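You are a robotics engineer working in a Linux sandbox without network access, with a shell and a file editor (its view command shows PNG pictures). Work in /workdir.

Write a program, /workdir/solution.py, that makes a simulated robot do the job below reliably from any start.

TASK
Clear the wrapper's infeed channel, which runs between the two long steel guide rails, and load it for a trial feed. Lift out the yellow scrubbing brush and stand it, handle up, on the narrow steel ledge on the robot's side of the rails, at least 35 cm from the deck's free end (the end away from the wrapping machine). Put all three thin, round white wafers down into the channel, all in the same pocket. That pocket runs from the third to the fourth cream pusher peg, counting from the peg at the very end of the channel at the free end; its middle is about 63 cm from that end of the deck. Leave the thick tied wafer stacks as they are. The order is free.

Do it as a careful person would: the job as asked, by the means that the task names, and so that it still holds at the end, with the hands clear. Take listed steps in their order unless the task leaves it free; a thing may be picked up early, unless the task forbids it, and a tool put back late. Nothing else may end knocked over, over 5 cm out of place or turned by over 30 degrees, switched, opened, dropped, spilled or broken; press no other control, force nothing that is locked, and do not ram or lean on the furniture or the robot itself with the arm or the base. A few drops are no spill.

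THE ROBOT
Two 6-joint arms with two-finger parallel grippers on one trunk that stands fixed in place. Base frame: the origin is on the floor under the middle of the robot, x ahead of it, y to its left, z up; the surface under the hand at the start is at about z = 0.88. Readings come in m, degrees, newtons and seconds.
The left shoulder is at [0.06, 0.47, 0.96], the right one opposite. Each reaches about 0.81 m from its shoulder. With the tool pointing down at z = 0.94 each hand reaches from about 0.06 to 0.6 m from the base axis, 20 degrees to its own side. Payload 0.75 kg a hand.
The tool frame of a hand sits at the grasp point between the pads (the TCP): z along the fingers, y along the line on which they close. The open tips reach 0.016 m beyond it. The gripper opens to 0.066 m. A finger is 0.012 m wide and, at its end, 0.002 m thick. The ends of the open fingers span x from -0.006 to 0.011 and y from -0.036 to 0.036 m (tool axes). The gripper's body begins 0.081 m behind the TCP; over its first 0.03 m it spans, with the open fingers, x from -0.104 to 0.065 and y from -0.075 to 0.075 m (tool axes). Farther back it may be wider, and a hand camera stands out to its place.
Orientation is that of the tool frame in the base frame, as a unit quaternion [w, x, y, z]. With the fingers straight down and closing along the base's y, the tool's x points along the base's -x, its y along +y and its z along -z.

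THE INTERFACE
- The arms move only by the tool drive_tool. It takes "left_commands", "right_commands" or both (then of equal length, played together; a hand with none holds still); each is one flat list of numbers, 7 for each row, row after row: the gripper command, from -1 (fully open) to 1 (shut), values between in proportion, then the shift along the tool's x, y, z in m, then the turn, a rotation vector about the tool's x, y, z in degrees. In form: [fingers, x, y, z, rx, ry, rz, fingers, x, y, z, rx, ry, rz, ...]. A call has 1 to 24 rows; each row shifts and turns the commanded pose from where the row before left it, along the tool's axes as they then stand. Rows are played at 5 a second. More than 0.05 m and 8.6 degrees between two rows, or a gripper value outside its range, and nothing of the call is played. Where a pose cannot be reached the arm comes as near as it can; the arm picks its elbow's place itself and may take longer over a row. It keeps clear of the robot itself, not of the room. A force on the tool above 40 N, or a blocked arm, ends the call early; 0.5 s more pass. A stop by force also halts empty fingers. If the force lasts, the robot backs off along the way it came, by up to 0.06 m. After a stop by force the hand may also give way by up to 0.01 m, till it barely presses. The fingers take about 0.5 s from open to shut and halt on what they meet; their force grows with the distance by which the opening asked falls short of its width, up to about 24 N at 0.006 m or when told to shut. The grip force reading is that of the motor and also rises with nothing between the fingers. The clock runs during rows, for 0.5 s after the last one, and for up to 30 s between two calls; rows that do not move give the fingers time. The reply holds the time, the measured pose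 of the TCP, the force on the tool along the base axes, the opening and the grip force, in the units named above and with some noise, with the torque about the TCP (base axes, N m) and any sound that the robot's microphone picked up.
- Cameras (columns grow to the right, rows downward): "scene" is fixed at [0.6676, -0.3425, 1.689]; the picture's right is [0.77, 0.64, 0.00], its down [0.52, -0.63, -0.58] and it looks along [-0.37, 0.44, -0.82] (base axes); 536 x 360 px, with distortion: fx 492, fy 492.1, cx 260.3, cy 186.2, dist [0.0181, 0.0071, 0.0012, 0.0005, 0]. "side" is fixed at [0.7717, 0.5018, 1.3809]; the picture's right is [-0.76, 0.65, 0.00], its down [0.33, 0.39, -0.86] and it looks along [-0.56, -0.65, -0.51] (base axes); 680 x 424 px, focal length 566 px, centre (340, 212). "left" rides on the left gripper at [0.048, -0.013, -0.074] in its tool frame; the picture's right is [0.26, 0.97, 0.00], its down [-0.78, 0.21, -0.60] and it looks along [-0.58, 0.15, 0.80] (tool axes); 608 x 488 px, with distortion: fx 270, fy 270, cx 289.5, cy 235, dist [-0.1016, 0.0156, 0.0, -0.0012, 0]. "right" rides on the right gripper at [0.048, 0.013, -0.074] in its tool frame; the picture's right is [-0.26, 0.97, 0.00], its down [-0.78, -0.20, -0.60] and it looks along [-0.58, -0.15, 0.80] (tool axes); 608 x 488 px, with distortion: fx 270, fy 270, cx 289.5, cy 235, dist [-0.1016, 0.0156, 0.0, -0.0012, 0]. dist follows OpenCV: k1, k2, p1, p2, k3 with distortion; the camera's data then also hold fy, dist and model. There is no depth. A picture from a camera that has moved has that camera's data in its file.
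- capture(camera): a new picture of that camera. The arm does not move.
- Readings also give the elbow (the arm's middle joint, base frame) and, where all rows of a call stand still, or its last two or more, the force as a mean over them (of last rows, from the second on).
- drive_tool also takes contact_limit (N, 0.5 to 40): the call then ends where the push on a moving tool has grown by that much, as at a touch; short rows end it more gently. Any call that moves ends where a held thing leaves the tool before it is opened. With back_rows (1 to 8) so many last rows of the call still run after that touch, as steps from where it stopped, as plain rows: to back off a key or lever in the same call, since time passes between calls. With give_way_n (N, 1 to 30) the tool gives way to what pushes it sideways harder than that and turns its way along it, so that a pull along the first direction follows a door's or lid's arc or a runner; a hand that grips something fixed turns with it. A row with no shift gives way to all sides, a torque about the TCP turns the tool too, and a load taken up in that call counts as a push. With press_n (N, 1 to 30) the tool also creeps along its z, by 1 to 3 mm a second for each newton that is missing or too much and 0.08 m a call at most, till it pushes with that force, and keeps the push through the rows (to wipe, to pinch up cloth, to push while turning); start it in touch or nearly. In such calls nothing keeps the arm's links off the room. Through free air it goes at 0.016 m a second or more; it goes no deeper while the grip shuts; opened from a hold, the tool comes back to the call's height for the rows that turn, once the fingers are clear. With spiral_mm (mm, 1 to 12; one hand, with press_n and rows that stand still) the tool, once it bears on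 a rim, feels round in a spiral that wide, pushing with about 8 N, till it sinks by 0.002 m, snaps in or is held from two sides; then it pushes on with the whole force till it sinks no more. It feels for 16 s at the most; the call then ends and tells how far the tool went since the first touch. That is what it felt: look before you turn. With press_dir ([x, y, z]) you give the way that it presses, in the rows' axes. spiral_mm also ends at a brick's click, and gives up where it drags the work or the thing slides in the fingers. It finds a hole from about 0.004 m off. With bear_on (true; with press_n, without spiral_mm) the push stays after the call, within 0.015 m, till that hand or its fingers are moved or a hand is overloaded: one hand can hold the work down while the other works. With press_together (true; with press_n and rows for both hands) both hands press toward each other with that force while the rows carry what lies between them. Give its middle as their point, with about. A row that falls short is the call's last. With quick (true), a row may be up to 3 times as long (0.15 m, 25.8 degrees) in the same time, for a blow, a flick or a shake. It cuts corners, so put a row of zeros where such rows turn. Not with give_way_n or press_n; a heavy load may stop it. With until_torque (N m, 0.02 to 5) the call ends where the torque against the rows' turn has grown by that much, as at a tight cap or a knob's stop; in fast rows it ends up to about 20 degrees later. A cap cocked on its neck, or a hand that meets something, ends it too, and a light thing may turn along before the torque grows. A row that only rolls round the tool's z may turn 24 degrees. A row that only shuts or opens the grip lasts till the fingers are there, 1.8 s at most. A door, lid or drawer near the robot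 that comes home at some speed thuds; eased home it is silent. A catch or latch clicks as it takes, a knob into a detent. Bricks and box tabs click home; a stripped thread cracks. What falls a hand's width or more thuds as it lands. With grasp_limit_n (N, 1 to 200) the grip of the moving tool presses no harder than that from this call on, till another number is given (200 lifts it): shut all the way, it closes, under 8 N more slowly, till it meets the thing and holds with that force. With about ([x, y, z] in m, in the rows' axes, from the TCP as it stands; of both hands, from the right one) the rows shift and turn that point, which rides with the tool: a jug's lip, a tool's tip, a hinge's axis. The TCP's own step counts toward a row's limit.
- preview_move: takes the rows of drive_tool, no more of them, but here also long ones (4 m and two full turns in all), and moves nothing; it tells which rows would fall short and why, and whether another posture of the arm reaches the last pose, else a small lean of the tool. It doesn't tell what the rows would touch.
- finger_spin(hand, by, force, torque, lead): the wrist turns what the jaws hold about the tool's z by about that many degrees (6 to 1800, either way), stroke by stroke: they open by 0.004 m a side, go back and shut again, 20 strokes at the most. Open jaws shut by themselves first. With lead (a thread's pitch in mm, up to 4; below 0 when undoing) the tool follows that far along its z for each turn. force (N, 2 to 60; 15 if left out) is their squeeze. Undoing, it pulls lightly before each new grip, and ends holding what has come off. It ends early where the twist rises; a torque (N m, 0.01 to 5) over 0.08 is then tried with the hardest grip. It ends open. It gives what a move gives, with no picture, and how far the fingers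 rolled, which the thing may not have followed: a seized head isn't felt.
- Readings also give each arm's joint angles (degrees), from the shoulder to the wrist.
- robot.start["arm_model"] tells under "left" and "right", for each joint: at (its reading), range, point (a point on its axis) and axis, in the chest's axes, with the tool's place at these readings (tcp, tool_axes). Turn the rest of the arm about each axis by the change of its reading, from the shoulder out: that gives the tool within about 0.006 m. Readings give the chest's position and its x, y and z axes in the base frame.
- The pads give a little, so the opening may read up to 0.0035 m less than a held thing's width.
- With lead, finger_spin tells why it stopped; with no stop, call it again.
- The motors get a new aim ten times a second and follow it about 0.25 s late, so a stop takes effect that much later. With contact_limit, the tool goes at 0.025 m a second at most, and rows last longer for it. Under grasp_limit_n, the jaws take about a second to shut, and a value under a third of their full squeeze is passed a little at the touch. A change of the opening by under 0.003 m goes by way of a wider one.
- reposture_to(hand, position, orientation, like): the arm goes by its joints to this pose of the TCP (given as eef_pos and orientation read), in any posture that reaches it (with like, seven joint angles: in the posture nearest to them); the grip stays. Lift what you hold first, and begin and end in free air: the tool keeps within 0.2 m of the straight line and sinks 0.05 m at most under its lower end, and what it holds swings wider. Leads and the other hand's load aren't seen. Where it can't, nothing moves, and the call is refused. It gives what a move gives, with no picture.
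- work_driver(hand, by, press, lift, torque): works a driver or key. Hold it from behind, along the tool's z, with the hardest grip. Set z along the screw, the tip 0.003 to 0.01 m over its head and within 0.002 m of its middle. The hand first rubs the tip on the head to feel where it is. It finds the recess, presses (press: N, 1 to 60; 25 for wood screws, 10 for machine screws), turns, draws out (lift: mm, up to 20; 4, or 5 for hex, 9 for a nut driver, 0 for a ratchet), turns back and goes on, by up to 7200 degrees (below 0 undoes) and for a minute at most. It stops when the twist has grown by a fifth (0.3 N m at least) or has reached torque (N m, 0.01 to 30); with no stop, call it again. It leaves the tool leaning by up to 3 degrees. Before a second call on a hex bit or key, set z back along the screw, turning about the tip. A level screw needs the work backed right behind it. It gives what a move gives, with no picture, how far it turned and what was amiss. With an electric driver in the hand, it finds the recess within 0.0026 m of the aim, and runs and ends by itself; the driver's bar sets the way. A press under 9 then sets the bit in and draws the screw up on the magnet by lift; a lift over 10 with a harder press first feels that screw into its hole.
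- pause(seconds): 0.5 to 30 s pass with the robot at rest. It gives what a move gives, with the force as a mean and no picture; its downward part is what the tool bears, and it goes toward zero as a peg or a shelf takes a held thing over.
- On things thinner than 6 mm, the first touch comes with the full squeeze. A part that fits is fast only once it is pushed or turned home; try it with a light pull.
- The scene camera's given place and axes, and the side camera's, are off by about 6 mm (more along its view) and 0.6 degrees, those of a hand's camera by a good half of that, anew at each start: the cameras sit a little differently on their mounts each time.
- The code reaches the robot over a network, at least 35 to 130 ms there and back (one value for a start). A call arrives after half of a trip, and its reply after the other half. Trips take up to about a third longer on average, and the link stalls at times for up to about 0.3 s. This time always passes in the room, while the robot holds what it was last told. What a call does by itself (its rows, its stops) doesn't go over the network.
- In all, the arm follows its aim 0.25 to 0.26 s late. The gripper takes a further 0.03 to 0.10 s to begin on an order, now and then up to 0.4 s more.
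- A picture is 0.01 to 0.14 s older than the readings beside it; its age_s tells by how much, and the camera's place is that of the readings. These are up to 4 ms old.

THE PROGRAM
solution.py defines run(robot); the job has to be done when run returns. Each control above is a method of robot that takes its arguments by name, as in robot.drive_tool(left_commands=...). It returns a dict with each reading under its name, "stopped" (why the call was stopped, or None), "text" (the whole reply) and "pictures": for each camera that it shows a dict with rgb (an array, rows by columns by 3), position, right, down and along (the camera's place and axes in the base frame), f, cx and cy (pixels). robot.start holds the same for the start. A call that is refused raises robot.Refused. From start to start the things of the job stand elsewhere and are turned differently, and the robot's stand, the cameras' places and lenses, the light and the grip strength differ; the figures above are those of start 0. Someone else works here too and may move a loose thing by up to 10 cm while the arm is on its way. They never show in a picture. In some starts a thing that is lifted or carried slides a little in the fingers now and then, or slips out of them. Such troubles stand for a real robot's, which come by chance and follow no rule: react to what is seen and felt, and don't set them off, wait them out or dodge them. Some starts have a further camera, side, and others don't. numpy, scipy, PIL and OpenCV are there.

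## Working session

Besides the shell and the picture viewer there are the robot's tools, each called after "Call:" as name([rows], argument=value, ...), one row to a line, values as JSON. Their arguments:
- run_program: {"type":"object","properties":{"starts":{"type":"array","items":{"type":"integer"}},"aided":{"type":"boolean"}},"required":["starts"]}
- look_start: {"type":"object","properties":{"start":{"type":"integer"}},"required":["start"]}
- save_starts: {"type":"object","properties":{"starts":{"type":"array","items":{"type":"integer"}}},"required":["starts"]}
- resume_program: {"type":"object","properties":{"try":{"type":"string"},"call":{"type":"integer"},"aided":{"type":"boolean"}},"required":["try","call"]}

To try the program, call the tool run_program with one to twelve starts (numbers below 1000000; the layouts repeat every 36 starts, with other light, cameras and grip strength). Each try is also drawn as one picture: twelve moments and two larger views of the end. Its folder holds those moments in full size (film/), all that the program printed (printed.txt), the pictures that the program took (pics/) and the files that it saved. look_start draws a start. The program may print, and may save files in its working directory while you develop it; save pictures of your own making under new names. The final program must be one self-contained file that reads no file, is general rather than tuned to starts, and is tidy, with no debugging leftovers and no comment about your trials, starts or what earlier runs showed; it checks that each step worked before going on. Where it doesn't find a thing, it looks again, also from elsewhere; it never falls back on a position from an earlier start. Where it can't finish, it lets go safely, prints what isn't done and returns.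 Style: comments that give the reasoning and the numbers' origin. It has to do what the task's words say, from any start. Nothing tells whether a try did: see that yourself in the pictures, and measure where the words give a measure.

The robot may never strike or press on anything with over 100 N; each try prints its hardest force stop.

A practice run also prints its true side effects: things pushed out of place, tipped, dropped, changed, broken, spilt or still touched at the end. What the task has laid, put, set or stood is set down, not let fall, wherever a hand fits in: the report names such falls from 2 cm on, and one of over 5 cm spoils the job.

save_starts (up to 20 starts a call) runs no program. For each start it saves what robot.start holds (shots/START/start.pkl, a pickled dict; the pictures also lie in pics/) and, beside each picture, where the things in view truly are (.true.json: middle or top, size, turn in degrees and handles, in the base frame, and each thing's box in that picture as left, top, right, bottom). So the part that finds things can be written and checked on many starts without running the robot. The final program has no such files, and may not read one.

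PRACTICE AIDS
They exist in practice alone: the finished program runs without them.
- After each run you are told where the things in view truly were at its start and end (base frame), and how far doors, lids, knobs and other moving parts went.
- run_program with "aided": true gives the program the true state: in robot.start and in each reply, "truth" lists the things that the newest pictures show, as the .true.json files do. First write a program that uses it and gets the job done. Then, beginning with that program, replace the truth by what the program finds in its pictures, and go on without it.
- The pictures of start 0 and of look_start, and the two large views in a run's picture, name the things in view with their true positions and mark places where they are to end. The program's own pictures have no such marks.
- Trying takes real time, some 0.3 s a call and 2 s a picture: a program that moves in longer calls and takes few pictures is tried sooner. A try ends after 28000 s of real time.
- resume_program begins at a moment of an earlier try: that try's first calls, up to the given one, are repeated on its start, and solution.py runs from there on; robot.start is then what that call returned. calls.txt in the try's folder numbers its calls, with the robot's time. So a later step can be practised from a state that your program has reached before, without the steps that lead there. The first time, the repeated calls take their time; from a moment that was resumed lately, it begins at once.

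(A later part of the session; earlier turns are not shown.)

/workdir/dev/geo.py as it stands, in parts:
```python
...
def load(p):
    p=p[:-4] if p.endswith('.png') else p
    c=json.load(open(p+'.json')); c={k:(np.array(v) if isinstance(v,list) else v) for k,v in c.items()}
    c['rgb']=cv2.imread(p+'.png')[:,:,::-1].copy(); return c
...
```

```bash
cd /workdir; cat src/p5.py src/p6.py src/p9.py
```

```text
# --------------------------------------------------------------------------
# Calibration
# --------------------------------------------------------------------------

def group(sightings, gate):
    """Sort sightings (view, direction) into wafers: lists of sightings that lie within gate."""
    groups, middles = [], []
    for view, direction in sorted(sightings, key=lambda s: (s[0].axes @ s[1])[2]):   # steepest first
        spot = view.on_plane(direction, RIM)
        distances = [np.inf if any(v is view for v, _ in members) else np.linalg.norm(middle - spot)
                     for members, middle in zip(groups, middles)]
        if distances and min(distances) < gate:
            k = int(np.argmin(distances))
            groups[k].append((view, direction))
            middles[k] = middles[k] + (spot - middles[k]) / len(groups[k])
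        else:
            groups.append([(view, direction)])
            middles.append(spot)
    return groups, middles


def adjust(arms, views, groups, marks, cx):
    """Fit both arms' calibrations, and cx, so that all the views agree.

    groups are the sightings of each wafer; marks are points (view, direction, X, z)
    on the machine's long lines. Returns cx and the typical miss that is left, in m.
    """
    groups = [members for members in groups if len(members) > 1]
    seen = [(v, d, RIM) for members in groups for v, d in members] + [(v, d, z) for v, d, _, z in marks]
    wafer = np.array([k for k, members in enumerate(groups) for _ in members], int)
    line_x = np.array([mark[2] for mark in marks])
    which = np.array([views.index(v) for v, _, _ in seen], int)
    directions, heights = np.array([s[1] for s in seen]), np.array([s[2] for s in seen])
    spots = np.array([v.on_plane(d, z) for v, d, z in seen])
    # A quarter of a pixel, more where the view is slanted, and a little for the joints' play.
    noise = np.array([0.0003 + np.linalg.norm(v.eye - p) / v.K[0, 0] * 0.25 / v.steepness(p)
                      for (v, _, _), p in zip(seen, spots)])
    # Points along one line share much of their error, so each counts for less.
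    noise[len(wafer):] *= 1.5
    joints = np.array([v.q for v in views])
    owned = [np.array([v.arm is arm for v in views]) for arm in arms]
    size = len(SPREAD)

    def misses(x):
        eyes, axes = np.zeros((len(views), 3)), np.zeros((len(views), 3, 3))
        for k, arm in enumerate(arms):
            cal = arm.cal_prior + x[k * size:(k + 1) * size] * SPREAD
            eyes[owned[k]], axes[owned[k]] = camera_pose(arm, joints[owned[k]], cal)
        rays = np.einsum("nij,nj->ni", axes[which], directions)
        p = eyes[which] + rays * ((heights - eyes[which, 2]) / rays[:, 2])[:, None]
        places = x[2 * size + 1:].reshape(-1, 2) / 1000
        return np.r_[(p[:len(wafer), :2] - places[wafer]).T.ravel(),
                     p[len(wafer):, 0] - line_x - x[2 * size] / 1000]

    weights = 1 / np.r_[noise[:len(wafer)], noise]
    start = np.concatenate([(arm.cal - arm.cal_prior) / SPREAD for arm in arms] + [[cx * 1000]]
                           + [spots[:len(wafer)][wafer == k, :2].mean(axis=0) * 1000 for k in range(len(groups))])
    # The last term only keeps cx where it was as long as no line has been found.
    fit = least_squares(lambda x: np.r_[misses(x) * weights, x[:2 * size], (x[2 * size] - cx * 1000) / 100],
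                        start, loss="soft_l1", max_nfev=25)
    for k, arm in enumerate(arms):
        arm.cal = arm.cal_prior + fit.x[k * size:(k + 1) * size] * SPREAD
    for view in views:
        view.refresh()
    return fit.x[2 * size] / 1000, float(np.median(np.abs(misses(fit.x))))


# --------------------------------------------------------------------------
# What is where
# --------------------------------------------------------------------------

# Calibration views, for the left arm (y is mirrored for the right): the point looked at
# (X, y), the distance, where the camera should be from that point, and the hand's roll.
# They vary height, slant and roll, since that is what tells the joints' offsets apart.
SURVEY = [((-0.21, 0.42), 0.32, (-0.03, 0.00), 0),
          ((0.00, 0.25), 0.30, (-0.08, 0.03), 0),
          ((-0.21, 0.15), 0.31, (0.00, 0.02), 0),
          ((-0.21, -0.08), 0.32, (-0.04, 0.12), -20),
          ((-0.21, 0.00), 0.25, (0.03, 0.12), -90),
          ((-0.21, 0.05), 0.22, (-0.15, 0.00), -90),
          ((-0.20, 0.10), 0.25, (-0.10, -0.02), 180),
          ((-0.20, 0.05), 0.28, (0.05, 0.10), 160)]


class Watch:
    """Keeps track, with the cameras, of the machine, the wafers and the brush."""

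    def __init__(self, robot):
        self.robot = robot
        self.left, self.right = self.arms = [Arm(robot, "left"), Arm(robot, "right")]
        self.active = None          # the arm that is away from its parking place
        self.cx = self.y0 = None
        self.wafers = []            # centres of the wafers that lie flat on the ledge or the near rail
        self.loaded = 0             # how many are in the pocket
        self.brush = None           # its pose, while it is not in a hand
        self.brush_measured = False     # whether that pose was seen, or is only supposed

    def boxes(self, brush=True):
        if self.y0 is None:
            return UNKNOWN_ROOM
        boxes = machine_boxes(self.cx, self.y0)
        if brush and self.brush is not None:
            p, R = self.brush
            parts = [p + part @ R.T for part in BRUSH_PARTS]
            boxes = np.vstack([boxes, [[part.min(axis=0), part.max(axis=0)] for part in parts]])
        return boxes

    def surface(self, centre):
        """Height of what a wafer lies on, and x of that surface's edge on the robot's side."""
        if centre[0] - self.cx > RAIL_FOOT - 0.015:
            return RAIL_TOP, self.cx + RAIL_FOOT
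        return DECK, self.cx + EDGE

    def on_wafer(self, centre, offsets=0.0):
        """A lying wafer's centre, or points offset from it, at the height of its outline."""
        return at_height(centre + offsets, self.surface(centre)[0] + RIM - DECK)

    def go(self, arm, q, grip=None):
        """Travel with one arm; the other is parked first, so the two never share the room."""
        if self.active is not arm:
            self.park()
        self.active = arm
        arm.travel(q, self.boxes(), grip)

    def park(self):
        if self.active is not None:
            self.active.travel(PARK, self.boxes(), grip=-1)
            self.active = None

    def snap(self, arm):
        return View(self.robot.capture(camera=arm.name)["pictures"][arm.name], arm)

    def look(self, arm, target, distance=0.28, offset=(0.0, 0.0), roll=None, unlike=(), grip=-1):
        """A picture of the target, or None if this arm cannot show it.

        The camera stands as near to offset from above the target as the arm allows,
        and away from where the views in unlike were taken.
        """
        def cost(option):
            q, eye, R = option
            c = np.linalg.norm((eye - target)[:2] - offset) / 0.05 + np.abs(q - arm.q).max() / 60
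            if roll is not None:
                c += np.linalg.norm(R[:, 1] - aim(90 + roll * arm.side, 0)) / 0.2
            return c + sum(max(0.0, 0.12 - np.linalg.norm(eye - view.eye)) / 0.015 for view in unlike)

        target, skin, boxes = np.asarray(target, float), hand_skin(OPENING), self.boxes()
        for q, _, _ in sorted(viewpoints(arm, target, distance, (6, 18, 30, 42)), key=cost):
            if arm.gap(q, skin, boxes) > 0.035:
                self.go(arm, q, grip)
                return self.snap(arm)
        return None

    def look_with_either(self, target, **how):
        """The same with the arm that is at work, or else the nearer one."""
        nearer = self.arms if target[1] > 0 else self.arms[::-1]
        at_work = [self.active] if self.active and target[1] * self.active.side > -0.08 else []
        for arm in at_work + nearer:
            view = self.look(arm, target, **how)
            if view is not None:
                return view
        raise Setback("neither camera can be brought to see there")

    def survey(self):
        """Calibrate both arms, and find the machine, the pocket and the wafers."""
        for arm in self.arms:
            arm.travel(PARK, UNKNOWN_ROOM, grip=-1)
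        self.active = None
        rough, views = self.rough_centre_line()
        for arm in self.arms:
            for (X, y), distance, (dx, dy), roll in SURVEY:
                views.append(self.look(arm, [rough + X, y * arm.side, DECK], distance, (dx, dy * arm.side), roll))
        views = [view for view in views if view is not None]
        for arm in self.arms:
            shifts = [fit_mount(view) for view in views if view.arm is arm]
            arm.cal_prior[CAM_SHIFT] = arm.cal[CAM_SHIFT] = np.median(shifts, axis=0)
        for view in views:
            view.refresh()
        # Wafers alone make the views agree well enough for the lines to be found.
        for gate in (0.05, 0.02):
            self.calibrate(views, rough, gate, None)
        cx = self.calibrate(views, find_centre_line(views, rough), 0.01, 0.012)

        # The pocket is believed only once the supposed free end has been looked at squarely.
        y0, _ = find_pocket(views, cx)
        for attempt in range(5):
            view = self.look(self.right, [cx - 0.21, y0 + FREE_END, DECK], 0.3, (0.0, 0.06), 0,
                             unlike=views[len(views) - attempt:])
            views += [view] if view is not None else []
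            cx = self.calibrate(views, cx, 0.006, 0.004)
            supposed, (y0, sure) = y0, find_pocket(views, cx)
            if sure and abs(y0 - supposed) < 0.05:
                break
            view = self.look(self.right, [cx, y0 + PEGS[1], RAIL_TOP], 0.25, unlike=views[-4:])
            views += [view] if view is not None else []
        else:
            raise Setback("the pegs and the deck's free end were not made out")
        self.cx, self.y0 = cx, y0
        for view in views:
            self.note_wafers(view)

    def rough_centre_line(self):
        """A first idea of cx from the brush, which lies in the channel; and the hand views it took."""
        patch, views = yellow_patch(View(self.robot.capture(camera="scene")["pictures"]["scene"])), []
        # 0.55 m ahead is as far as a hand camera can be brought over the bench.
        for arm, y in ((self.left, 0.15), (self.right, -0.15), (self.right, -0.45), (self.left, 0.45)):
            if patch is None:
                views.append(self.look(arm, [0.55, y, DECK], 0.36, (-0.15, 0.0), 0))
                patch = yellow_patch(views[-1]) if views[-1] is not None else None
        if patch is None:
            raise Setback("the brush and its channel were not found")
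        return float(np.median(patch[:, 0])), views

    def calibrate(self, views, cx, wafer_gate, line_gate):
        sightings = [(view, unit(view.directions(at_height(centre, RIM))))
                     for view in views for centre in find_discs(view, cx + np.array([-0.32, -0.08]))]
        marks = [(view, unit(view.directions(point)), X, DECK)
                 for view in views for X in (EDGE, RAIL_FOOT) if line_gate
                 for point in find_line(view, cx, X, line_gate)]
        groups, _ = group(sightings, wafer_gate)
        if not marks and all(len(members) < 2 for members in groups):
            return cx
        cx, miss = adjust(self.arms, views, groups, marks, cx)
        if line_gate and (len(marks) < 30 or miss > 0.002):
            raise Setback("the pictures of the deck do not agree")
        return cx

    def note_wafers(self, view):
        """Bring the list of wafers up to date; returns those seen in this view."""
        seen = [centre for level, X in ((DECK, [EDGE - 0.005, RAIL_FOOT - 0.03]), (RAIL_TOP, [RAIL_FOOT, -WALL]))
                for centre in find_discs(view, self.cx + np.array(X), level + RIM - DECK)
                if FREE_END < centre[1] - self.y0 < 0.6 and self.surface(centre)[0] == level]
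        kept = []
        for centre in self.wafers:
            # A wafer is struck off when it shows a little way off, or when its place is plainly bare.
            face = view.look_up(view.white, self.on_wafer(centre, ring(12) * 0.02))
            bare = np.mean(face < WHITE - 0.1) > 0.4 and view.steepness(self.on_wafer(centre)) > 0.6
            if not bare and all(np.linalg.norm(centre - other) > 0.05 for other in seen):
                kept.append(centre)
        self.wafers = kept + seen
        return seen

    def forget_wafer(self, near):
        self.wafers = [centre for centre in self.wafers if np.linalg.norm(centre - near) > 0.04]

    def find_wafer(self, arm, near, view=None):
        """Where the wafer supposed to be near this point is now, and the view that shows it."""
        tried = []
        for _ in range(4):
            if view is None:
                view = self.look(arm, self.on_wafer(near), 0.2, unlike=tried, grip=arm.grip)
            if view is None:
                break
            seen = [centre for centre in self.note_wafers(view) if np.linalg.norm(centre - near) < 0.04]
            if seen:
                return seen[0], view
            if not any(np.linalg.norm(centre - near) < 0.04 for centre in self.wafers):
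                break
            tried, view = tried + [view], None      # in a lamp's glare: look from elsewhere
        self.forget_wafer(near)
        raise Setback("a wafer is not where it was")

    def search_ledge(self, wanted, sides=3):
        """Look along the ledge and the near rail, each time from another side, till this many wafers are known."""
        for offset in ((0.0, 0.03), (-0.09, -0.08), (0.06, 0.1))[:sides]:
            for y in sorted((-0.55, -0.33, -0.11, 0.11, 0.33, 0.55), key=lambda y: abs(y + 0.01) + 0.5 * (y > 0)):
                if len(self.wafers) >= wanted:
                    return
                if FREE_END < y - self.y0 < 0.6:
                    target = [self.cx - 0.19, y, DECK]
                    self.note_wafers(self.look_with_either(target, distance=0.3, offset=offset, roll=0))

    def lies_in_pocket(self, count):
        """Whether the uppermost of count wafers is seen to lie flat in the pocket."""
        tried = []
        for _ in range(3):
            view = self.look_with_either([self.cx, self.y0, DECK], distance=0.24, unlike=tried)
            self.note_wafers(view)
            # Part of its rim is hidden by the near rail or lies against the wafers beneath.
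            centres = find_discs(view, self.cx + np.array([-0.008, 0.008]),
                                 RIM + WAFER_T * (count - 1), 0.4, SHADED)
            if any(abs(x - self.cx) < 0.012 and abs(y - self.y0) < PEG_PITCH / 2 - 0.03 for x, y in centres):
                return True
            tried.append(view)
        return False

    def find_brush(self):
        """Make sure that the brush is where it was; else find it, and measure it from two sides."""
        places = [] if self.brush is None else [self.brush[0][:2]]
        places += [[self.cx + X, self.y0 + Y] for Y in (0.0, -0.25, 0.25, 0.45, -0.5) for X in (0.0, -0.19)]
        for place in places:
            view = self.look_with_either(at_height(place, RAIL_TOP), distance=0.3, roll=0)
            if self.brush_measured:
                match, count = brush_overlap(view, *self.brush)
                if count > 2000 and match > 0.75 * count:
                    return
            self.brush_measured = False
            patch = yellow_patch(view)
            if patch is None:
                continue
            views = []
            for _ in range(3):
                views.append(self.look_with_either(patch.mean(axis=0), distance=0.26, unlike=views))
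                pose, quality = fit_brush(views)
                if quality > 0.7 and pose[1][2, 2] == 1:        # standing; any other pose takes a third view
                    break
            if quality > 0.6:
                self.brush, self.brush_measured = pose, True
                return
        raise Setback("the brush was not found")


# --------------------------------------------------------------------------
# The job
# --------------------------------------------------------------------------

class Job(BrushWork, WaferWork):
    """The steps in their order. Each checks its own result and raises Setback if it is not as meant."""

    def recover(self):
        """Get the working hand up and free; what it still holds is first lowered till it is borne."""
        arm = self.active
        if arm is None:
            return
        if arm.load is not None and arm.width > 0.0012:
            boxes = self.boxes(brush=arm.width < 0.012)
            try:
                arm.lower(boxes)
            except Setback as setback:
                print("Setback:", setback)
        if arm.grip > 0 and arm.width > 0.0012:
            arm.let_go(grip_for(min(arm.width + 0.024, OPENING)))
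        elif arm.load is not None:
            arm.let_go(1)
        arm.withdraw(self.boxes())

    def attempt(self, step, tries):
        """Do a step, taking it up again after a setback; returns whether it went through."""
        for tried in range(tries + 1):
            try:
                if tried:
                    self.recover()
                if tried < tries:
                    step()
                    return True
            except Setback as setback:
                print("Setback:", setback)
        return False

    def pocket_is_clear(self):
        """Whether the brush is known to be out of the channel and off the rails."""
        return self.brush_measured and self.brush[0][0] - self.cx < RAIL_FOOT

    def review(self):
        """Look over the finished work: a wafer that still lies outside is not in the pocket."""
        self.wafers = []
        self.search_ledge(1, sides=1)
        self.loaded = min(self.loaded, 3 - len(self.wafers))
        if self.loaded and not self.pile_seen:
            self.pile_seen = self.lies_in_pocket(self.loaded)
        self.find_brush()

    def left_to_do(self):
        left = []
        if not self.brush_stands():
            left.append("the brush has not been stood on the ledge")
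        if self.loaded < 3:
            left.append(f"the pocket lacks {3 - self.loaded} of the three wafers")
        if self.loaded and not self.pile_seen:
            left.append("the wafer laid last was not seen to lie flat in the pocket")
        return left


def run(robot):
    job = Job(robot)
    if job.attempt(job.survey, 3):
        for round_ in range(3):
            if round_ == 1 and job.loaded < 3 and job.brush_stands():
                job.attempt(job.shift_brush, 1)
            if not job.brush_stands():
                job.attempt(job.move_brush, 4)
            for _ in range(6):
                if job.loaded == 3 or not job.pocket_is_clear() or not job.attempt(job.load_wafer, 4):
                    break
            if job.attempt(job.review, 2) and not job.left_to_do():
                break
    job.attempt(job.park, 3)
    left = job.left_to_do()
    print("Not done: " + "; ".join(left) + "." if left else "Done.")
```

```bash
cd /workdir; cat src/p3.py; cat dev/off.py; cat dev/t25.py; cat dev/dbg.py
```

```text
# --------------------------------------------------------------------------
# Pictures
# --------------------------------------------------------------------------

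# Where the left hand's own fingers stand in its picture, open and shut, in
# pixels; the right hand's picture is the mirror image.
OPEN_FINGERS = [[(0, 168), (212, 140), (222, 175), (100, 450), (60, 488), (0, 488)],
                [(360, 200), (385, 185), (530, 285), (608, 290), (608, 488), (395, 488)]]
SHUT_FINGERS = [[(295, 170), (385, 232), (500, 238), (550, 288), (608, 400), (608, 488), (0, 488),
                 (0, 420), (55, 355), (70, 268), (122, 203), (235, 205)]]
# Outline of an open finger's end as its camera sees it, in tool axes.
FINGER_OUTLINE = np.array([[0.0126, 0.0475, -0.0076], [0.009, 0.033, 0.0164],
                           [-0.0012, 0.0329, 0.0164], [-0.0158, 0.0369, -0.0246]])
# The middle of the part of the picture that the fingers leave free, in tool axes (left hand).
FREE_AXIS = np.array([-0.2, 0.06, 0.98])


def picture_axes(picture):
    return np.column_stack([picture["right"], picture["down"], picture["along"]])


def sample(image, uv):
    """Values of a one-channel image at pixels uv; NaN outside it."""
    return map_coordinates(image, [uv[..., 1], uv[..., 0]], order=1, cval=np.nan)


class View:
    """One picture. That of a hand camera takes its pose from the arm's latest calibration."""

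    def __init__(self, picture, arm=None):
        self.arm = arm
        rgb = np.asarray(picture["rgb"], np.uint8)
        self.K = np.array([[picture["f"], 0, picture["cx"]],
                           [0, picture.get("fy", picture["f"]), picture["cy"]], [0, 0, 1]], float)
        self.dist = np.asarray(picture.get("dist", np.zeros(5)), float)
        self.eye, self.axes = np.asarray(picture["position"], float), picture_axes(picture)
        self.rgb = rgb
        hidden = np.zeros(rgb.shape[:2], np.uint8)
        if arm is not None:
            R = self.axes @ arm.eye_axes.T
            self.q = inverse(arm.side, self.eye - R @ arm.eye, R)
            for outline in OPEN_FINGERS if arm.width > OPENING / 2 else SHUT_FINGERS:
                cv2.fillPoly(hidden, [np.array(outline, np.int32)], 1)
            if arm.side < 0:
                hidden = hidden[:, np.clip(579 - np.arange(hidden.shape[1]), 0, None)]
            # A mount that is some millimetres off moves the fingers by this many pixels.
            hidden = cv2.dilate(np.ascontiguousarray(hidden), np.ones((29, 29), np.uint8))
            self.refresh()
        # The weakest colour channel tells white from both steel and yellow. Cameras differ
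        # in brightness, so it is scaled to the brightest that this camera has shown.
        white = rgb.min(axis=2)
        level = max(np.percentile(white, 99.7), 50.0)
        if arm is not None:
            level = arm.white_level = max(level, 0.9 * arm.white_level)
        self.white = np.where(hidden, np.nan, white / level).astype(np.float32)
        # Yellow has red and green alike and little blue, in the shade too: +1 on the brush, -1 off
        # it. Its highlights are paler, and its mirror images in the steel paler still.
        red, green, blue = np.moveaxis(rgb / level, 2, 0)
        strength = (green - blue - np.maximum(red - 1.45 * green, 0)) / (np.minimum(green, 0.7) + 0.01)
        yellow = np.where(red < 0.9 * green, -1, np.clip((strength - 0.3) / 0.1, -1, 1))
        # What is nearly black may be a finger in front of it, and so says nothing.
        self.yellow = np.where(rgb.max(axis=2) < 0.25 * level, 0, yellow).astype(np.float32)

    def yellow_rays(self):
        """Directions (camera's axes) and yellowness of every third pixel of every third row."""
        rows, columns = np.nonzero(self.yellow[::3, ::3])
        xy = cv2.undistortPoints(3.0 * np.column_stack([columns, rows])[:, None], self.K, self.dist)[:, 0]
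        rays = at_height(xy, 1.0).astype(np.float32)
        return rays / np.linalg.norm(rays, axis=1, keepdims=True), self.yellow[3 * rows, 3 * columns]

    def refresh(self):
        self.eye, self.axes = camera_pose(self.arm, self.q, self.arm.cal)

    def pixels(self, directions):
        """Pixels of directions in the camera's axes; far outside for those beside or behind it."""
        depth = np.maximum(directions[..., 2], 1e-6)
        x, y = directions[..., 0] / depth, directions[..., 1] / depth
        k1, k2, p1, p2, k3 = self.dist
        r2 = np.minimum(x * x + y * y, 4.0)
        radial = 1 + r2 * (k1 + r2 * (k2 + r2 * k3))
        u = x * radial + 2 * p1 * x * y + p2 * (r2 + 2 * x * x)
        v = y * radial + 2 * p2 * x * y + p1 * (r2 + 2 * y * y)
        uv = np.stack([u, v], -1) * np.diag(self.K)[:2] + self.K[:2, 2]
        return np.where(r2[..., None] < 4.0, uv, -10.0)

    def directions(self, points):
        return (points - self.eye) @ self.axes

    def look_up(self, image, points):
        """Values of one of this view's images at points of the room; NaN where not in view."""
        return sample(image, self.pixels(self.directions(points)))

    def on_plane(self, directions, z):
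        """Where directions in the camera's axes meet the level plane at height z."""
        rays = directions @ self.axes.T
        return self.eye + rays * ((z - self.eye[2]) / rays[..., 2])[..., None]

    def steepness(self, points):
        """Sine of the angle at which the camera looks down on the points."""
        d = self.eye - points
        return d[..., 2] / np.linalg.norm(d, axis=-1)


def camera_pose(arm, q, cal):
    p, R = arm.pose(q, cal)
    return p + R @ (arm.eye + cal[CAM_SHIFT]), R @ arm.eye_axes @ matrix(cal[CAM_TURN])


def grid(x_range, y_range, step, z):
    x, y = np.meshgrid(np.arange(*x_range, step), np.arange(*y_range, step), indexing="ij")
    return np.stack([x, y, np.full(x.shape, z)], -1)


def viewpoints(arm, target, distance, tilts):
    """Arm postures that show the target past the fingers: (joints, camera's place, tool axes)."""
    free = frame(FREE_AXIS * [1, arm.side, 1], [0, 1.0, 0])
    for tilt, heading, roll in itertools.product(tilts, range(0, 360, 30), range(0, 360, 30)):
        sight = aim(heading, 90 - tilt)
        R = frame(sight, aim(roll, 0)) @ free.T
        eye = target - sight * distance
        q = arm.solve(eye - R @ arm.eye, R)
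        if q is not None and abs(q[3]) < 110 and q[4] > 30:
            yield q, eye, R


def fit_mount(view):
    """Shift of a hand camera on its mount, from where its open fingers show in the picture."""
    arm = view.arm
    points, along = [], []
    for mirror in ([1, 1, 1], [1, -1, 1]):
        for a, b, count in zip(FINGER_OUTLINE, FINGER_OUTLINE[1:], (8, 3, 10)):
            for t in np.linspace(0.15, 0.85, count):
                points.append((a + (b - a) * t) * mirror)
                along.append((b - a) * mirror * mirror[1])
    points = np.array(points)

    def shown(p):
        return view.pixels((p - arm.eye) @ arm.eye_axes)

    tangent = shown(points + 0.01 * np.array(along)) - shown(points)
    outward = tangent[:, ::-1] * [-1, 1] / np.linalg.norm(tangent, axis=1, keepdims=True)
    # The fingers are nearly black, so their edge is best seen in the log of the brightness.
    image = cv2.GaussianBlur(np.log(view.rgb.max(axis=2) + 10.0), (0, 0), 0.8)
    shifts = np.array(list(itertools.product(np.arange(-0.012, 0.0121, 0.001), repeat=3)))
    uv = shown(points - shifts[:, None])
    contrast = sample(image, uv + 2.5 * outward) - sample(image, uv - 2.5 * outward)
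    shift = shifts[np.nan_to_num(np.clip(contrast, -0.3, 0.6)).mean(axis=1).argmax()]
    reach = np.arange(-4, 4.1, 0.5)
    for _ in range(2):
        uv = shown(points - shift)
        profile = sample(image, uv[:, None] + outward[:, None] * reach[:, None])
        rise = np.nan_to_num(profile[:, 2:] - profile[:, :-2])
        edge, sharp = uv + outward * reach[1:-1][rise.argmax(axis=1), None], rise.max(axis=1) > 0.15
        shift = least_squares(
            lambda t: np.r_[((shown(points - t) - edge) * outward).sum(axis=1) * sharp, t / 0.003],
            shift, loss="soft_l1", x_scale=1e-3).x
    return shift
import sys,pickle,json,glob,time,numpy as np,cv2,types
np.set_printoptions(precision=4,suppress=True,linewidth=200)
src=''.join(open(f).read() for f in sorted(glob.glob('/workdir/src/p*.py')))
S=types.ModuleType('S'); exec(compile(src,'all','exec'),S.__dict__)
OFFS=json.load(open('/workdir/dev/offs.json'))
def loadlog(n,run='010'):
    st,LOG=pickle.load(open(f'/workdir/runs/{run}_start{n}/log.pkl','rb'))
    robot=types.SimpleNamespace(start=st); arms={a:S.Arm(robot,a) for a in('left','right')}
    V=[]
    for l in LOG:
        if l['arm']: arms[l['arm']].width=l['width']
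        V.append(S.View(l['pic'],arms.get(l['arm'])))
    T={}
    for l in LOG:
        for t in l['truth'] or []:
            if 'centre' in t: T[(t['name'],tuple(t['centre']))]=t
    W=np.array([k[1][:2] for k in T if k[0]=='single sago wafer']); B=[T[k] for k in T if k[0]=='scrubbing brush'][0]
    return robot,arms,V,W,B,OFFS[str(n%36)]
def rect(v,xr,yr,step,z):
    uv=v.pixels(v.directions(S.grid(xr,yr,step,z))).astype(np.float32); return cv2.remap(v.rgb,uv[...,0],uv[...,1],cv2.INTER_LINEAR)
def save(p,rgb): cv2.imwrite(p,np.ascontiguousarray(rgb[:,:,::-1]))
def tile(ims,nc):
    ims=list(ims)
    while len(ims)%nc: ims.append(ims[0]*0)
    return np.vstack([np.hstack(ims[i:i+nc]) for i in range(0,len(ims),nc)])
def calibrated(n):
    robot,arms,V,W,B,(cx,y0)=loadlog(n); cals,c,y=pickle.load(open('/workdir/dev/cals.pkl','rb'))[n]
    for a,cal in zip(arms.values(),cals): a.cal=cal
    for v in V[1:]: v.refresh()
    d=np.array([c-cx,y-y0]); return list(arms.values()),V[1:],W+d,np.r_[B['centre'][:2]+d,B['yaw']],c,y
def lastrun(n=None):
    return sorted(glob.glob('/workdir/runs/*' if n is None else f'/workdir/runs/*_start{n}'))[-1]
def loadrun(d):
    if not d.startswith('/'): d=glob.glob(f'/workdir/runs/{d}_*')[0] if '_' not in d else '/workdir/runs/'+d
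    st,views,log=pickle.load(open(d+'/log.pkl','rb')); J=S.Job(types.SimpleNamespace(start=st))
    try:
        cals,J.cx,J.y0,J.wafers=pickle.load(open(d+'/state.pkl','rb'))
        for a,c in zip(J.arms,cals): a.cal=c
    except FileNotFoundError: pass
    A={a.name:a for a in J.arms}; V={}
    for l in views:
        if l["arm"]: A[l["arm"]].width=l["width"]; A[l["arm"]].load=1 if 0.012<l["width"]<0.042 else None
        V[l['n']]=S.View(l['pic'],A.get(l['arm'])); V[l['n']].truth=l.get('truth'); V[l['n']].width=l['width']
    return J,V,log
from off import *
# contact height: calibrated fingertip z after each press move, less the wafer's top
rows=[]
for d in sorted(glob.glob('/workdir/runs/02[124]*')+glob.glob('/workdir/runs/017*')):
    J,V,log=loadrun(d); out=[]
    for i,(n,k,r) in enumerate(log):
        name=[x for x in k if x.endswith('commands')][0].split('_')[0]; arm=J.left if name=='left' else J.right
        if (n-1) in V and V[n-1].arm is arm and V[n-1].width<0.001 and r[name+'_grip_width']<0.001:
            arm.read(r); p,R=arm.pose(); c=np.array([[x,y,0.016] for x in(-.006,.011) for y in(-.002,.002)])@R.T; z=p[2]+c[:,2].min()-0.884
            if z<0.02 and len(k[name+'_commands'])<=49:
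                F=r[name+'_contact_force']; rad=np.linalg.norm((p-S.SHOULDER*[1,arm.side,1])[:2]); out.append('%s%+.0f/%.0fN'%(name[0],z*1000,np.linalg.norm(F))); rows.append((z*1000,F[2],np.linalg.norm(F),rad,R[2,2]))
    print(d.split('/')[-1],'bz %.0f %.0f'%(J.left.cal[16]*1000,J.right.cal[16]*1000),' '.join(out))
rows=np.array(rows); print(len(rows),np.percentile(rows,[0,5,50,95,100],axis=0))


# ======== dev only ========
import functools as _ft, pickle as _pk, time as _tm, traceback as _tb
np.set_printoptions(precision=4, suppress=True, linewidth=200)
_G = dict(depth=0, clock=0.0, n=0, job=None, views=[])
def _fmt(v):
    if isinstance(v, Arm): return v.name
    if isinstance(v, View): return 'V%d' % getattr(v, 'n', -1)
    if isinstance(v, np.ndarray): return str(v) if v.size <= 6 else '<%s>' % (v.shape,)
    if isinstance(v, (list, tuple)): return '[' + ','.join(map(_fmt, v)) + ']' if len(v) <= 4 else '[%d]' % len(v)
    if isinstance(v, dict): return '{%d}' % len(v)
    if isinstance(v, float): return '%.4f' % v
    return str(v)
def _trace(cls, name, enter=True):
    f = getattr(cls, name, None)
    if f is None: return
    @_ft.wraps(f)
    def g(self, *a, **k):
        _G['job'] = self
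        if enter: print('%6.1f #%d' % (_G['clock'], _G['n']), ' ' * _G['depth'] + '>' + name, *map(_fmt, a))
        _G['depth'] += 1
        try: r = f(self, *a, **k)
        finally: _G['depth'] -= 1
        if r is not None or not enter: print('%6.1f #%d' % (_G['clock'], _G['n']), ' ' * _G['depth'] + '<' + name, _fmt(r))
        if name == 'survey':
            print('cx y0', self.cx, self.y0, 'wafers', _fmt(self.wafers)); [print(a.name, a.cal.round(3)) for a in self.arms]
            _pk.dump(([a.cal for a in self.arms], self.cx, self.y0, self.wafers), open('state.pkl', 'wb'))
        if name == 'find_brush': print('   brush X %.3f' % ((self.brush[0] + self.brush[1][:, 2] * 0.042)[0] - self.cx), (self.brush[0] + self.brush[1][:, 2] * 0.042).round(3), self.brush[1][:, 0].round(2), self.brush[1][:, 2].round(2))
        return r
    setattr(cls, name, g)
for _n in 'survey move_brush carry_brush find_brush slide bring_to_edge pinch load_wafer recover search_ledge lay review account_for'.split(): _trace(Job, _n)
for _n in 'find_wafer inset lies_in_pocket'.split(): _trace(Job, _n, False)
_bm = Job.brush_moves
def _bmoves(self, grips, spots):
    for m in _bm(self, grips, spots):
        a, g, y, legs = m; ep, eR = brush_for(a.pose(legs[-1][-1]), g.hold)
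        print('   MOVE', a.name, 'w', g.width, 'op', g.opening, 'd%.0f' % (-1000 * (g.hold[0] + g.hold[1][:, 2] * 0.075)[2]), g.tool[1][:, 2].round(2), '->', ep.round(3), 'x', eR[:, 0].round(2), 'up', eR[:, 2].round(2), [len(l) for l in legs]); yield m
Job.brush_moves = _bmoves
_fhb = fit_held_brush
def fit_held_brush(view, hold):
    h = _fhb(view, hold); R = view.arm.pose(view.q)[1] @ h[1]
    print('   HELD up', R[:, 2].round(2), 'slide', ((h[0] + h[1][:, 2] * BRUSH_HANDLE - hold[0] - hold[1][:, 2] * BRUSH_HANDLE) * 1000).round(), 'w', view.arm.width); return h
_lay = Job.lay
def _dlay(self, held):
    arm = self.loader; self.snap(arm); p, R = arm.pose(); d = _G.get('d')
    W = [np.array(t['centre']) for t in _G.get('truth') or [] if t['name'] == 'single sago wafer' and 'centre' in t]
    if W:
        w = min(W, key=lambda w: np.linalg.norm(w - p)); print('   WHELD', (((w - p) @ R - [0, 0, held]) * 1000).round(), 'w', arm.width, self.lay_pose)
    return _lay(self, held)
Job.lay = _dlay
class _Spy:
    def __init__(s, robot): s.r = robot; s.start = robot.start; s.Refused = robot.Refused; s.log = []; s.last = {}
    def truth(s, r):
        for t in r.get('truth') or []:
            if t['name'] in ('single sago wafer', 'scrubbing brush') and 'centre' in t:
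                key = (t['name'], tuple(np.round(t['centre'], 3)))
                if key not in s.last: s.last[key] = 1; print('        TRUE', t['name'][-5:], np.array(t['centre']), 'tilt', t.get('tilt'), 'yaw', t.get('yaw'))
    def drive_tool(s, **k):
        r = s.r.drive_tool(**k); _G['n'] += 1; _G['clock'] = r['clock']; s.truth(r)
        s.log.append((_G['n'], k, {a: b for a, b in r.items() if a not in ('pictures',)}))
        if r['stopped']: print('   STOP #%d' % _G['n'], r['stopped'])
        if 'sound' in r and r['sound']: print('   SOUND #%d' % _G['n'], r['sound'])
        return r
    def capture(s, **k):
        r = s.r.capture(**k); _G['n'] += 1; s.truth(r); _G['truth'] = r.get('truth'); return r
_init = View.__init__
def _vinit(self, picture, arm=None):
    _init(self, picture, arm); self.n = _G['n']
    _G['views'].append(dict(truth=_G.get('truth'), n=self.n, pic=picture, arm=arm and arm.name, width=arm and arm.width, level=arm and arm.white_level))
View.__init__ = _vinit
_run = run
def run(robot):
    spy = _Spy(robot)
    try: _run(spy)
    except Exception: print(_tb.format_exc())
    finally:
        _pk.dump((robot.start, _G['views'], spy.log), open('log.pkl', 'wb')); print('end %.0f s, %d calls' % (_G['clock'], _G['n']) + ' ' * 2600 + '.')
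```

```bash
cd /workdir; cat src/p4.py | sed -n 1,140p; python3 dev/t25.py; cat runs/023_start1001/printed.txt | head -30
```

```text
# --------------------------------------------------------------------------
# Finding wafers and lines
# --------------------------------------------------------------------------

RIM = DECK + 0.003      # height of a lying wafer's outline as seen from above
WHITE = 0.72            # a wafer is at least this bright, on the scale of View.white,
SHADED = 0.58           # or this between the rails


def fit_disc(view, centre, z, share, white=WHITE):
    """Centre of the wafer near centre, from its outline; None if none shows there.

    Lamps mirrored in the steel are as white as a wafer, but their edge is soft
    and not round, so a sharp round rim is asked for over this share of the way round.
    """
    spokes = ring(48)
    radii = np.arange(0.022, 0.0521, 0.0005)
    spot = at_height(centre, z)
    pixel = np.linalg.norm(view.eye - spot) / view.K[0, 0]
    for _ in range(2):
        profile = view.look_up(view.white, at_height(centre + spokes[:, None] * radii[:, None], z))
        # How much darker it gets within about two pixels, along each spoke.
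        sigma = max(0.7 * pixel, 0.0006) / 0.0005
        drop = np.nan_to_num(-gaussian_filter1d(profile, sigma, axis=1, order=1) * sigma * 2.5)
        drop[~(np.roll(profile, int(2.5 * sigma), axis=1) > white)] = 0
        sharp = drop.max(axis=1) > 0.06
        if sharp.mean() < share:
            return None
        rim = (centre + spokes * radii[drop.argmax(axis=1), None])[sharp]
        fit = least_squares(lambda c: (np.linalg.norm(rim - c[:2], axis=1) - c[2]) * 1000,
                            np.r_[centre, WAFER_R], loss="cauchy", x_scale=1e-3)
        centre, radius = fit.x[:2], fit.x[2]
    on_rim = np.sum(np.abs(fit.fun) < 1.2 + 500 * pixel) / len(spokes)
    face = view.look_up(view.white, at_height(centre + np.vstack([ring(16) * r for r in (0.01, 0.02, 0.028)]), z))
    face = face[np.isfinite(face)]
    # Tied stacks are white too, but striped, so the face has to be even.
    if on_rim < share or abs(radius - WAFER_R) > 0.0045 or np.mean(face > white) < 0.9:
        return None
    return centre


def find_discs(view, x_range, z=RIM, share=0.55, white=WHITE):
    """Centres of all wafers that lie flat with their outline at height z, within x_range."""
    step = 0.002
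    pad = 22                # cells round the centres' range, for the rims
    points = grid(x_range + np.array([-pad, pad]) * step, view.eye[1] + np.array([-0.54, 0.54]), step, z)
    plane = view.look_up(view.white, points)
    plane[view.steepness(points) < 0.5] = np.nan
    points = points[pad:-pad, pad:-pad]
    rows, columns = points.shape[:2]
    score = np.zeros((rows, columns), np.float32)
    for spoke in ring(20):
        # Bright just inside a wafer's rim and darker just outside it.
        inner, outer = (plane[i:i + rows, j:j + columns]
                        for i, j in np.round(pad + np.outer([0.031, 0.043], spoke) / step).astype(int))
        score += np.nan_to_num(np.clip((inner - outer) / 0.1, -1, 1)) * (inner > white) / 20
    score = cv2.GaussianBlur(score, (0, 0), 1.5)
    centres = []
    while score.max() > share - 0.15:
        peak = points[np.unravel_index(score.argmax(), score.shape)][:2]
        score[np.linalg.norm(points[..., :2] - peak, axis=-1) < 0.04] = 0
        centre = fit_disc(view, peak, z, share, white)
        if centre is not None and all(np.linalg.norm(centre - other) > 0.02 for other in centres):
            centres.append(centre)
    return centres


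def rises(view, xs, ys):
    """How sharply the deck plane gets brighter toward +x: a row over xs for each stretch about ys.

    The deck's edge and the rail's foot both show as such a rise: from the floor to
    the steel, and from the dark mirror image of the rail to the rail itself.
    """
    x, y, dy = np.meshgrid(xs, ys, np.linspace(-0.015, 0.015, 13), indexing="ij")
    points = np.stack([x, y + dy, np.full(x.shape, DECK)], -1)
    profile = np.log(view.look_up(view.white, points).mean(axis=2).T + 0.1)
    middle = points[len(xs) // 2, :, 6]
    profile[view.steepness(middle) < 0.55] = np.nan
    pixel = np.median(np.linalg.norm(middle - view.eye, axis=1)) / view.K[0, 0]
    sigma = max(0.6 * pixel, 0.0005) / (xs[1] - xs[0])
    return np.nan_to_num(gaussian_filter1d(profile, sigma, axis=1, order=1) * sigma * 2.5)


def shows_line(view, cx, X):
    """From the robot's side the deck's front hides its edge; from beyond, the rail hides its foot."""
    return view.eye[0] > cx + EDGE - 0.03 if X == EDGE else view.eye[0] < cx + RAIL_FOOT - 0.03


def find_line(view, cx, X, gate, ys=None):
    """Points on the line at X, one for each stretch of it that shows within gate of its expected place."""
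    ys = view.eye[1] + np.arange(-0.3, 0.31, 0.04) if ys is None else np.asarray(ys)
    xs = cx + X + np.arange(-gate - 0.005, gate + 0.005, 0.00025)
    rise = rises(view, xs, ys)
    best = rise.argmax(axis=1)
    good = (rise.max(axis=1) > 0.1) & (np.abs(xs[best] - cx - X) < gate) & shows_line(view, cx, X)
    return at_height(np.column_stack([xs[best], ys])[good], DECK)


def find_centre_line(views, rough):
    """cx, as the place where most stretches show both lines at their known distance."""
    step = 0.001
    xs = rough + np.arange(-0.40, 0.0, step)
    candidates = rough + np.arange(-0.1, 0.1, step)
    score = np.zeros(len(candidates))
    for view in views:
        rise = rises(view, xs, view.eye[1] + np.arange(-0.3, 0.31, 0.04))
        votes = maximum_filter1d(np.clip(rise, 0, 0.25), 7, axis=1).sum(axis=0)
        for X in (EDGE, RAIL_FOOT):
            score += np.interp(candidates + X, xs, votes)
    return candidates[gaussian_filter1d(score, 2).argmax()]


def find_pocket(views, cx):
    """y of the pocket's middle, and whether both the pegs and the deck's free end bear it out.

    The pegs give the place to within whole pitches; the free end gives the count.
    """
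    ys = np.arange(-1.15, 0.9, 0.001)
    pegs, ends, lines = np.zeros(len(ys)), np.zeros(len(ys)), []
    for view in views:
        # A peg's top is a bright spot on the centre line, darker 9 mm to either side.
        x, y = np.meshgrid(cx + np.linspace(-0.002, 0.002, 5), ys, indexing="ij")
        points = np.stack([x, y, np.full(x.shape, RAIL_TOP - 0.007)], -1)
        line = gaussian_filter1d(view.look_up(view.white, points).mean(axis=0), 1.5)
        spot = np.nan_to_num(line - np.maximum(np.roll(line, 9), np.roll(line, -9)))
        pegs += np.clip(spot / 0.2, 0, 1) * (view.steepness(points[0]) > 0.55)
        # The free end is a straight step from the floor up to brighter steel, across the ledge.
        x, y = np.meshgrid(cx + np.linspace(-0.26, -0.16, 15), ys, indexing="ij")
        points = np.stack([x, y, np.full(x.shape, DECK)], -1)
        strip = np.log(view.look_up(view.white, points) + 0.1)
        step = np.nan_to_num(np.roll(strip, -4, axis=1) - np.roll(strip, 4, axis=1))
        ends += np.clip(np.median(step, axis=0) / 0.12, 0, 1) * (view.steepness(points[7]) > 0.55)
        lines += [p[1] for X in (EDGE, RAIL_FOOT) for p in find_line(view, cx, X, 0.003)]
    pegs, ends = (gaussian_filter1d(maximum_filter1d(np.minimum(votes, 2), 7), 2) for votes in (pegs, ends))
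    candidates = np.arange(-0.45, 0.5, 0.001)
    comb = sum(np.interp(candidates + Y, ys, pegs) for Y in PEGS)
    end = np.interp(candidates + FREE_END, ys, ends)
    # Mirror images make steps too, but the deck's long lines run on past those.
017_start12 bz -5 -6 r+14/8N r-4/18N r+11/8N r-3/15N r+13/9N r-3/20N r+14/22N r-5/12N r+11/8N r-5/18N r+11/20N r-6/11N r+14/19N r-5/9N
017_start2 bz -0 0 r+11/19N r+11/19N r+12/7N r+11/7N r+0/22N
017_start29 bz -2 2 r+12/7N r+0/20N r+13/8N r+0/27N r+11/20N r+1/11N r+12/8N r+0/22N r+12/7N r+13/7N
017_start3 bz 4 1 l+12/6N l+14/5N l+10/7N l+10/16N l+0/20N l+10/6N l+0/20N r+7/7N r-0/19N l+10/6N l+11/7N l+9/7N
017_start32 bz 15 -3 
017_start34 bz -1 -0 l+13/24N l-0/12N l+11/25N l-0/17N l+12/7N l-0/20N l+13/20N l-0/19N l+13/20N l-1/24N l+13/24N l-1/11N l+11/22N l-1/21N
017_start5 bz 1 -0 r+10/18N r+12/23N r-1/23N r+13/8N r-0/22N
017_start8 bz 1 0 l+13/8N l+10/8N r+10/8N r+0/21N r+10/8N r+0/16N r+10/6N r+0/20N r+10/8N r-0/17N r+11/9N r-0/22N r+10/8N r-0/14N
021_start29 bz -2 1 r+0/25N r+12/7N r+0/19N r+13/8N r+1/29N r+0/23N r+14/23N r+1/14N r+12/7N r+1/22N
021_start32 bz 3 -1 l+12/21N l+1/21N l+12/8N l+1/20N l+15/20N l-1/12N l+10/12N l-1/11N
021_start34 bz -1 -0 l+14/16N l-1/11N l+11/8N l+9/8N l+11/8N l+13/24N l-1/12N l+11/22N l-0/11N l+12/19N l+0/23N l+12/22N l-0/20N
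021_start41 bz 2 -1 r+9/20N r-0/24N r+11/8N r+0/20N r+11/23N r-0/22N r+11/13N r-0/22N l+11/8N l+13/9N r+10/4N r+1/11N
021_start44 bz 2 -1 r+11/8N r+0/22N r+11/8N r-0/22N r+8/22N r+0/21N r+10/8N l+12/7N l+10/8N r+10/8N r+10/9N
021_start5 bz 1 1 r+10/22N r-1/21N r+12/8N r-1/16N r-0/21N r+11/13N r-0/17N r+15/10N r-0/21N r+12/9N r-0/12N
021_start65 bz -4 -2 r+2/29N r+4/26N r+12/18N r+12/18N r+3/30N r+11/9N r+12/7N r+11/7N r+13/8N
021_start8 bz 1 -0 r+12/5N r-0/25N r+11/8N r-1/21N r+11/8N r-0/21N r+10/22N r-0/20N r+14/8N r-1/20N l+12/8N l-1/21N r+10/9N r-1/20N
022_start0 bz -0 0 l+11/8N l+12/7N l+10/7N l+14/5N l+10/22N l+10/7N l+11/7N l+13/21N l-1/13N l+10/5N l+8/8N l+13/8N l+8/5N l+9/8N l+11/7N r+0/22N l+10/7N l+0/21N
022_start13 bz 2 2 r+12/7N r+0/24N r+12/8N r+12/7N r+11/17N r-0/21N r+14/8N r+11/7N r+0/25N l+13/7N l+13/8N r+8/7N r+9/6N
022_start17 bz 3 -0 l+11/7N l+11/6N l+11/7N l+12/7N l+0/15N l+10/7N l+12/5N l+13/6N l+8/6N r-0/19N l+0/16N
022_start23 bz 3 1 l+11/7N l-0/18N l+13/7N l+0/19N l+10/7N l+10/7N l+10/8N l+12/6N l+11/8N l+9/7N l+12/20N l-0/21N l+11/7N l+10/7N l+12/7N l-0/15N l+12/7N l+1/20N l+12/21N l-0/20N l+10/6N l+9/7N
022_start25 bz -1 1 r+12/6N r-0/24N r+12/7N r+12/7N r+11/7N r+0/23N r+11/8N r+0/25N r+11/6N r-0/22N r+12/8N r+0/19N r+12/16N r-0/21N r+12/7N r+0/24N l+11/6N l-1/14N r+12/7N r-1/16N
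024_start1001 bz 15 4 r+13/7N r+6/36N r+13/7N r+7/33N r+12/7N r+8/33N r+13/7N r+7/35N r+13/18N r+13/18N r+12/8N r+8/34N r+12/22N r+14/23N r+12/8N r+10/26N
262 [[-6.3433 -2.4     4.3151  0.2881 -0.9916]
 [-0.8407 -0.7     5.9981  0.3521 -0.991 ]
 [10.2026  6.8    11.9043  0.4739 -0.9899]
 [13.2187 23.99   25.0048  0.6155 -0.8635]
 [15.0125 35.4    35.8921  0.6637 -0.7771]]
Setback: the right arm stopped in row 5 (right hand): the force on the tool passed its limit at 41 N (the readings are from after the stop); the commanded pose is now the measured one
Setback: a wafer is not where it was
Setback: a wafer has been moved
Setback: no wafer has a free way to the edge
Setback: no wafer has a free way to the edge
Setback: no wafer has a free way to the edge
Setback: no wafer has a free way to the edge
Setback: the right arm stopped in row 5 (right hand): the force on the tool passed its limit at 52 N (the readings are from after the stop); the commanded pose is now the measured one
Setback: a wafer is not where it was
Setback: the right arm stopped in row 5 (right hand): the force on the tool passed its limit at 51 N (the readings are from after the stop); the commanded pose is now the measured one
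Setback: a wafer is not where it was
Setback: the right arm stopped in row 5 (right hand): the force on the tool passed its limit at 51 N (the readings are from after the stop); the commanded pose is now the measured one
Setback: a wafer is not where it was
Setback: the right arm stopped in row 5 (right hand): the force on the tool passed its limit at 51 N (the readings are from after the stop); the commanded pose is now the measured one
Setback: a wafer is not where it was
Not done: the pocket lacks 1 of the three wafers.
```

```bash
cd /workdir; head -20 runs/024_start1001/printed.txt; ls runs | tr '\n' ' '; python3 -c "
import json;o=json.load(open('dev/offs.json'));print(o['29'],o['32'],o['12'])"; cat dev/t23.py; ls dev
```

```text
   0.0 #0 >survey
        TRUE brush [ 0.552 -0.187  0.922] tilt 0 yaw 99.0
        TRUE wafer [0.369 0.009 0.882] tilt 0 yaw 163.0
        TRUE wafer [ 0.391 -0.311  0.882] tilt 0 yaw 122.0
        TRUE wafer [ 0.333 -0.437  0.882] tilt 0 yaw -118.0
cx y0 0.561019406408156 -0.17999999999999977 wafers [[ 0.3454 -0.4422],[0.3843 0.0106]]
left [-0.762  0.336 -0.354  1.61  -1.825  1.221  0.604  0.051 -0.091 -0.179  0.006 -0.001  0.003  0.003  0.002  0.005  0.015]
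right [-0.83  -1.161  0.736  1.84  -4.583 -1.571 -0.096  0.147  0.342 -0.044 -0.051  0.001 -0.001 -0.002 -0.002 -0.005  0.004]
  61.4 #40 >move_brush
  61.4 #40  >find_brush
   brush X 0.008 [ 0.569 -0.187  0.922] [-0.14  0.99  0.  ] [0. 0. 1.]
  73.5 #46  >search_ledge 3
  80.3 #50  >carry_brush {32}
   MOVE right w 0.022 op 0.048 d12 [ 0.11  0.51 -0.85] -> [ 0.395 -0.351  0.894] x [-0.  1.  0.] up [-0. -0.  1.] [6, 14, 10, 2]
  80.3 #50   >slide right [[ 0.3453 -0.443 ],[ 0.311 -0.443],[ 0.311 -0.197],[ 0.311 -0.197]] <(3, 3)> [  1.031   -3.8207 114.718    6.7019  73.7261  -7.248 ]
  83.0 #52    <find_wafer [[ 0.3439 -0.4418],V52]
        TRUE wafer [ 0.335 -0.436  0.882] tilt 0 yaw -117.0
        TRUE wafer [ 0.307 -0.274  0.882] tilt 0 yaw -118.0
        TRUE wafer [ 0.306 -0.195  0.882] tilt 0 yaw -118.0
        TRUE wafer [ 0.303 -0.191  0.882] tilt 0 yaw -118.0
004_start0 005_start0 006_start0 006_start6 007_start0 008_start0 009_start0 010_start1 010_start13 010_start24 010_start29 010_start3 010_start33 010_start34 010_start5 011_start0 012_start0 013_start1 013_start13 013_start14 013_start17 013_start2 013_start20 013_start29 013_start3 013_start32 013_start34 013_start5 013_start8 014_start32 015_start0 015_start14 015_start32 015_start5 016_start5 017_start12 017_start2 017_start29 017_start3 017_start32 017_start34 017_start5 017_start8 018_start32 018_start34 018_start5 019_start29 019_start32 019_start34 019_start5 019_start68 019_start70 020_start0 020_start1 020_start12 020_start15 020_start17 020_start25 020_start3 020_start6 021_start29 021_start32 021_start34 021_start41 021_start44 021_start5 021_start65 021_start8 022_start0 022_start13 022_start17 022_start23 022_start25 023_start1001 023_start10010 023_start2002 023_start3003 023_start4004 023_start5005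 023_start6006 023_start7007 023_start8008 023_start9009 024_start1001 [0.55, -0.1725] [0.65, 0.1275] [0.6000000000000001, -0.1225]
from off import *
for d in sorted(glob.glob('/workdir/runs/%s_*'%sys.argv[1])):
    J,V,log=loadrun(d); s=int(d.split('start')[1]); off=np.r_[J.cx-OFFS[str(s%36)][0],J.y0-OFFS[str(s%36)][1],0]; out=[]
    for n,v in V.items():
        if v.arm and 0.002<v.width<0.006:
            p,R=v.arm.pose(v.q); W=[np.array(t['centre']) for t in v.truth if t['name']=='single sago wafer']; w=min(W,key=lambda w:np.linalg.norm(w-p))
            out.append('%d: tool %s X %.0f'%(n,((w+off-p)@R*1000).round(),1000*(w[0]-OFFS[str(s%36)][0])))
    print(d[-11:],(off[:2]*1000).round(),' | '.join(out))
bh.py
brushonly.sh
bs.sh
cal.py
calls.py
cals.pkl
dbg.py
drop.py
e1.py
e2.py
e3.py
e4.py
e5.py
ed.py
fake.py
geo.py
held.py
kin.py
lag.py
lag2.py
lib0.py
lib1.py
lib2.py
mk.sh
mont.py
moves.py
off.py
offs.json
ov.py
prof.py
s1.py
show.sh
sum.sh
summ.py
t1.py
t10.py
t11.py
t12.py
t13.py
t14.py
t15.py
t16.py
t17.py
t18.py
t19.py
t2.py
t20.py
t21.py
t22.py
t23.py
t24.py
t25.py
t3.py
t4.py
t5.py
t6.py
t7.py
t8.py
t9.py
tile.py
tips.py
v.py
wdrop.py
ws.sh
```

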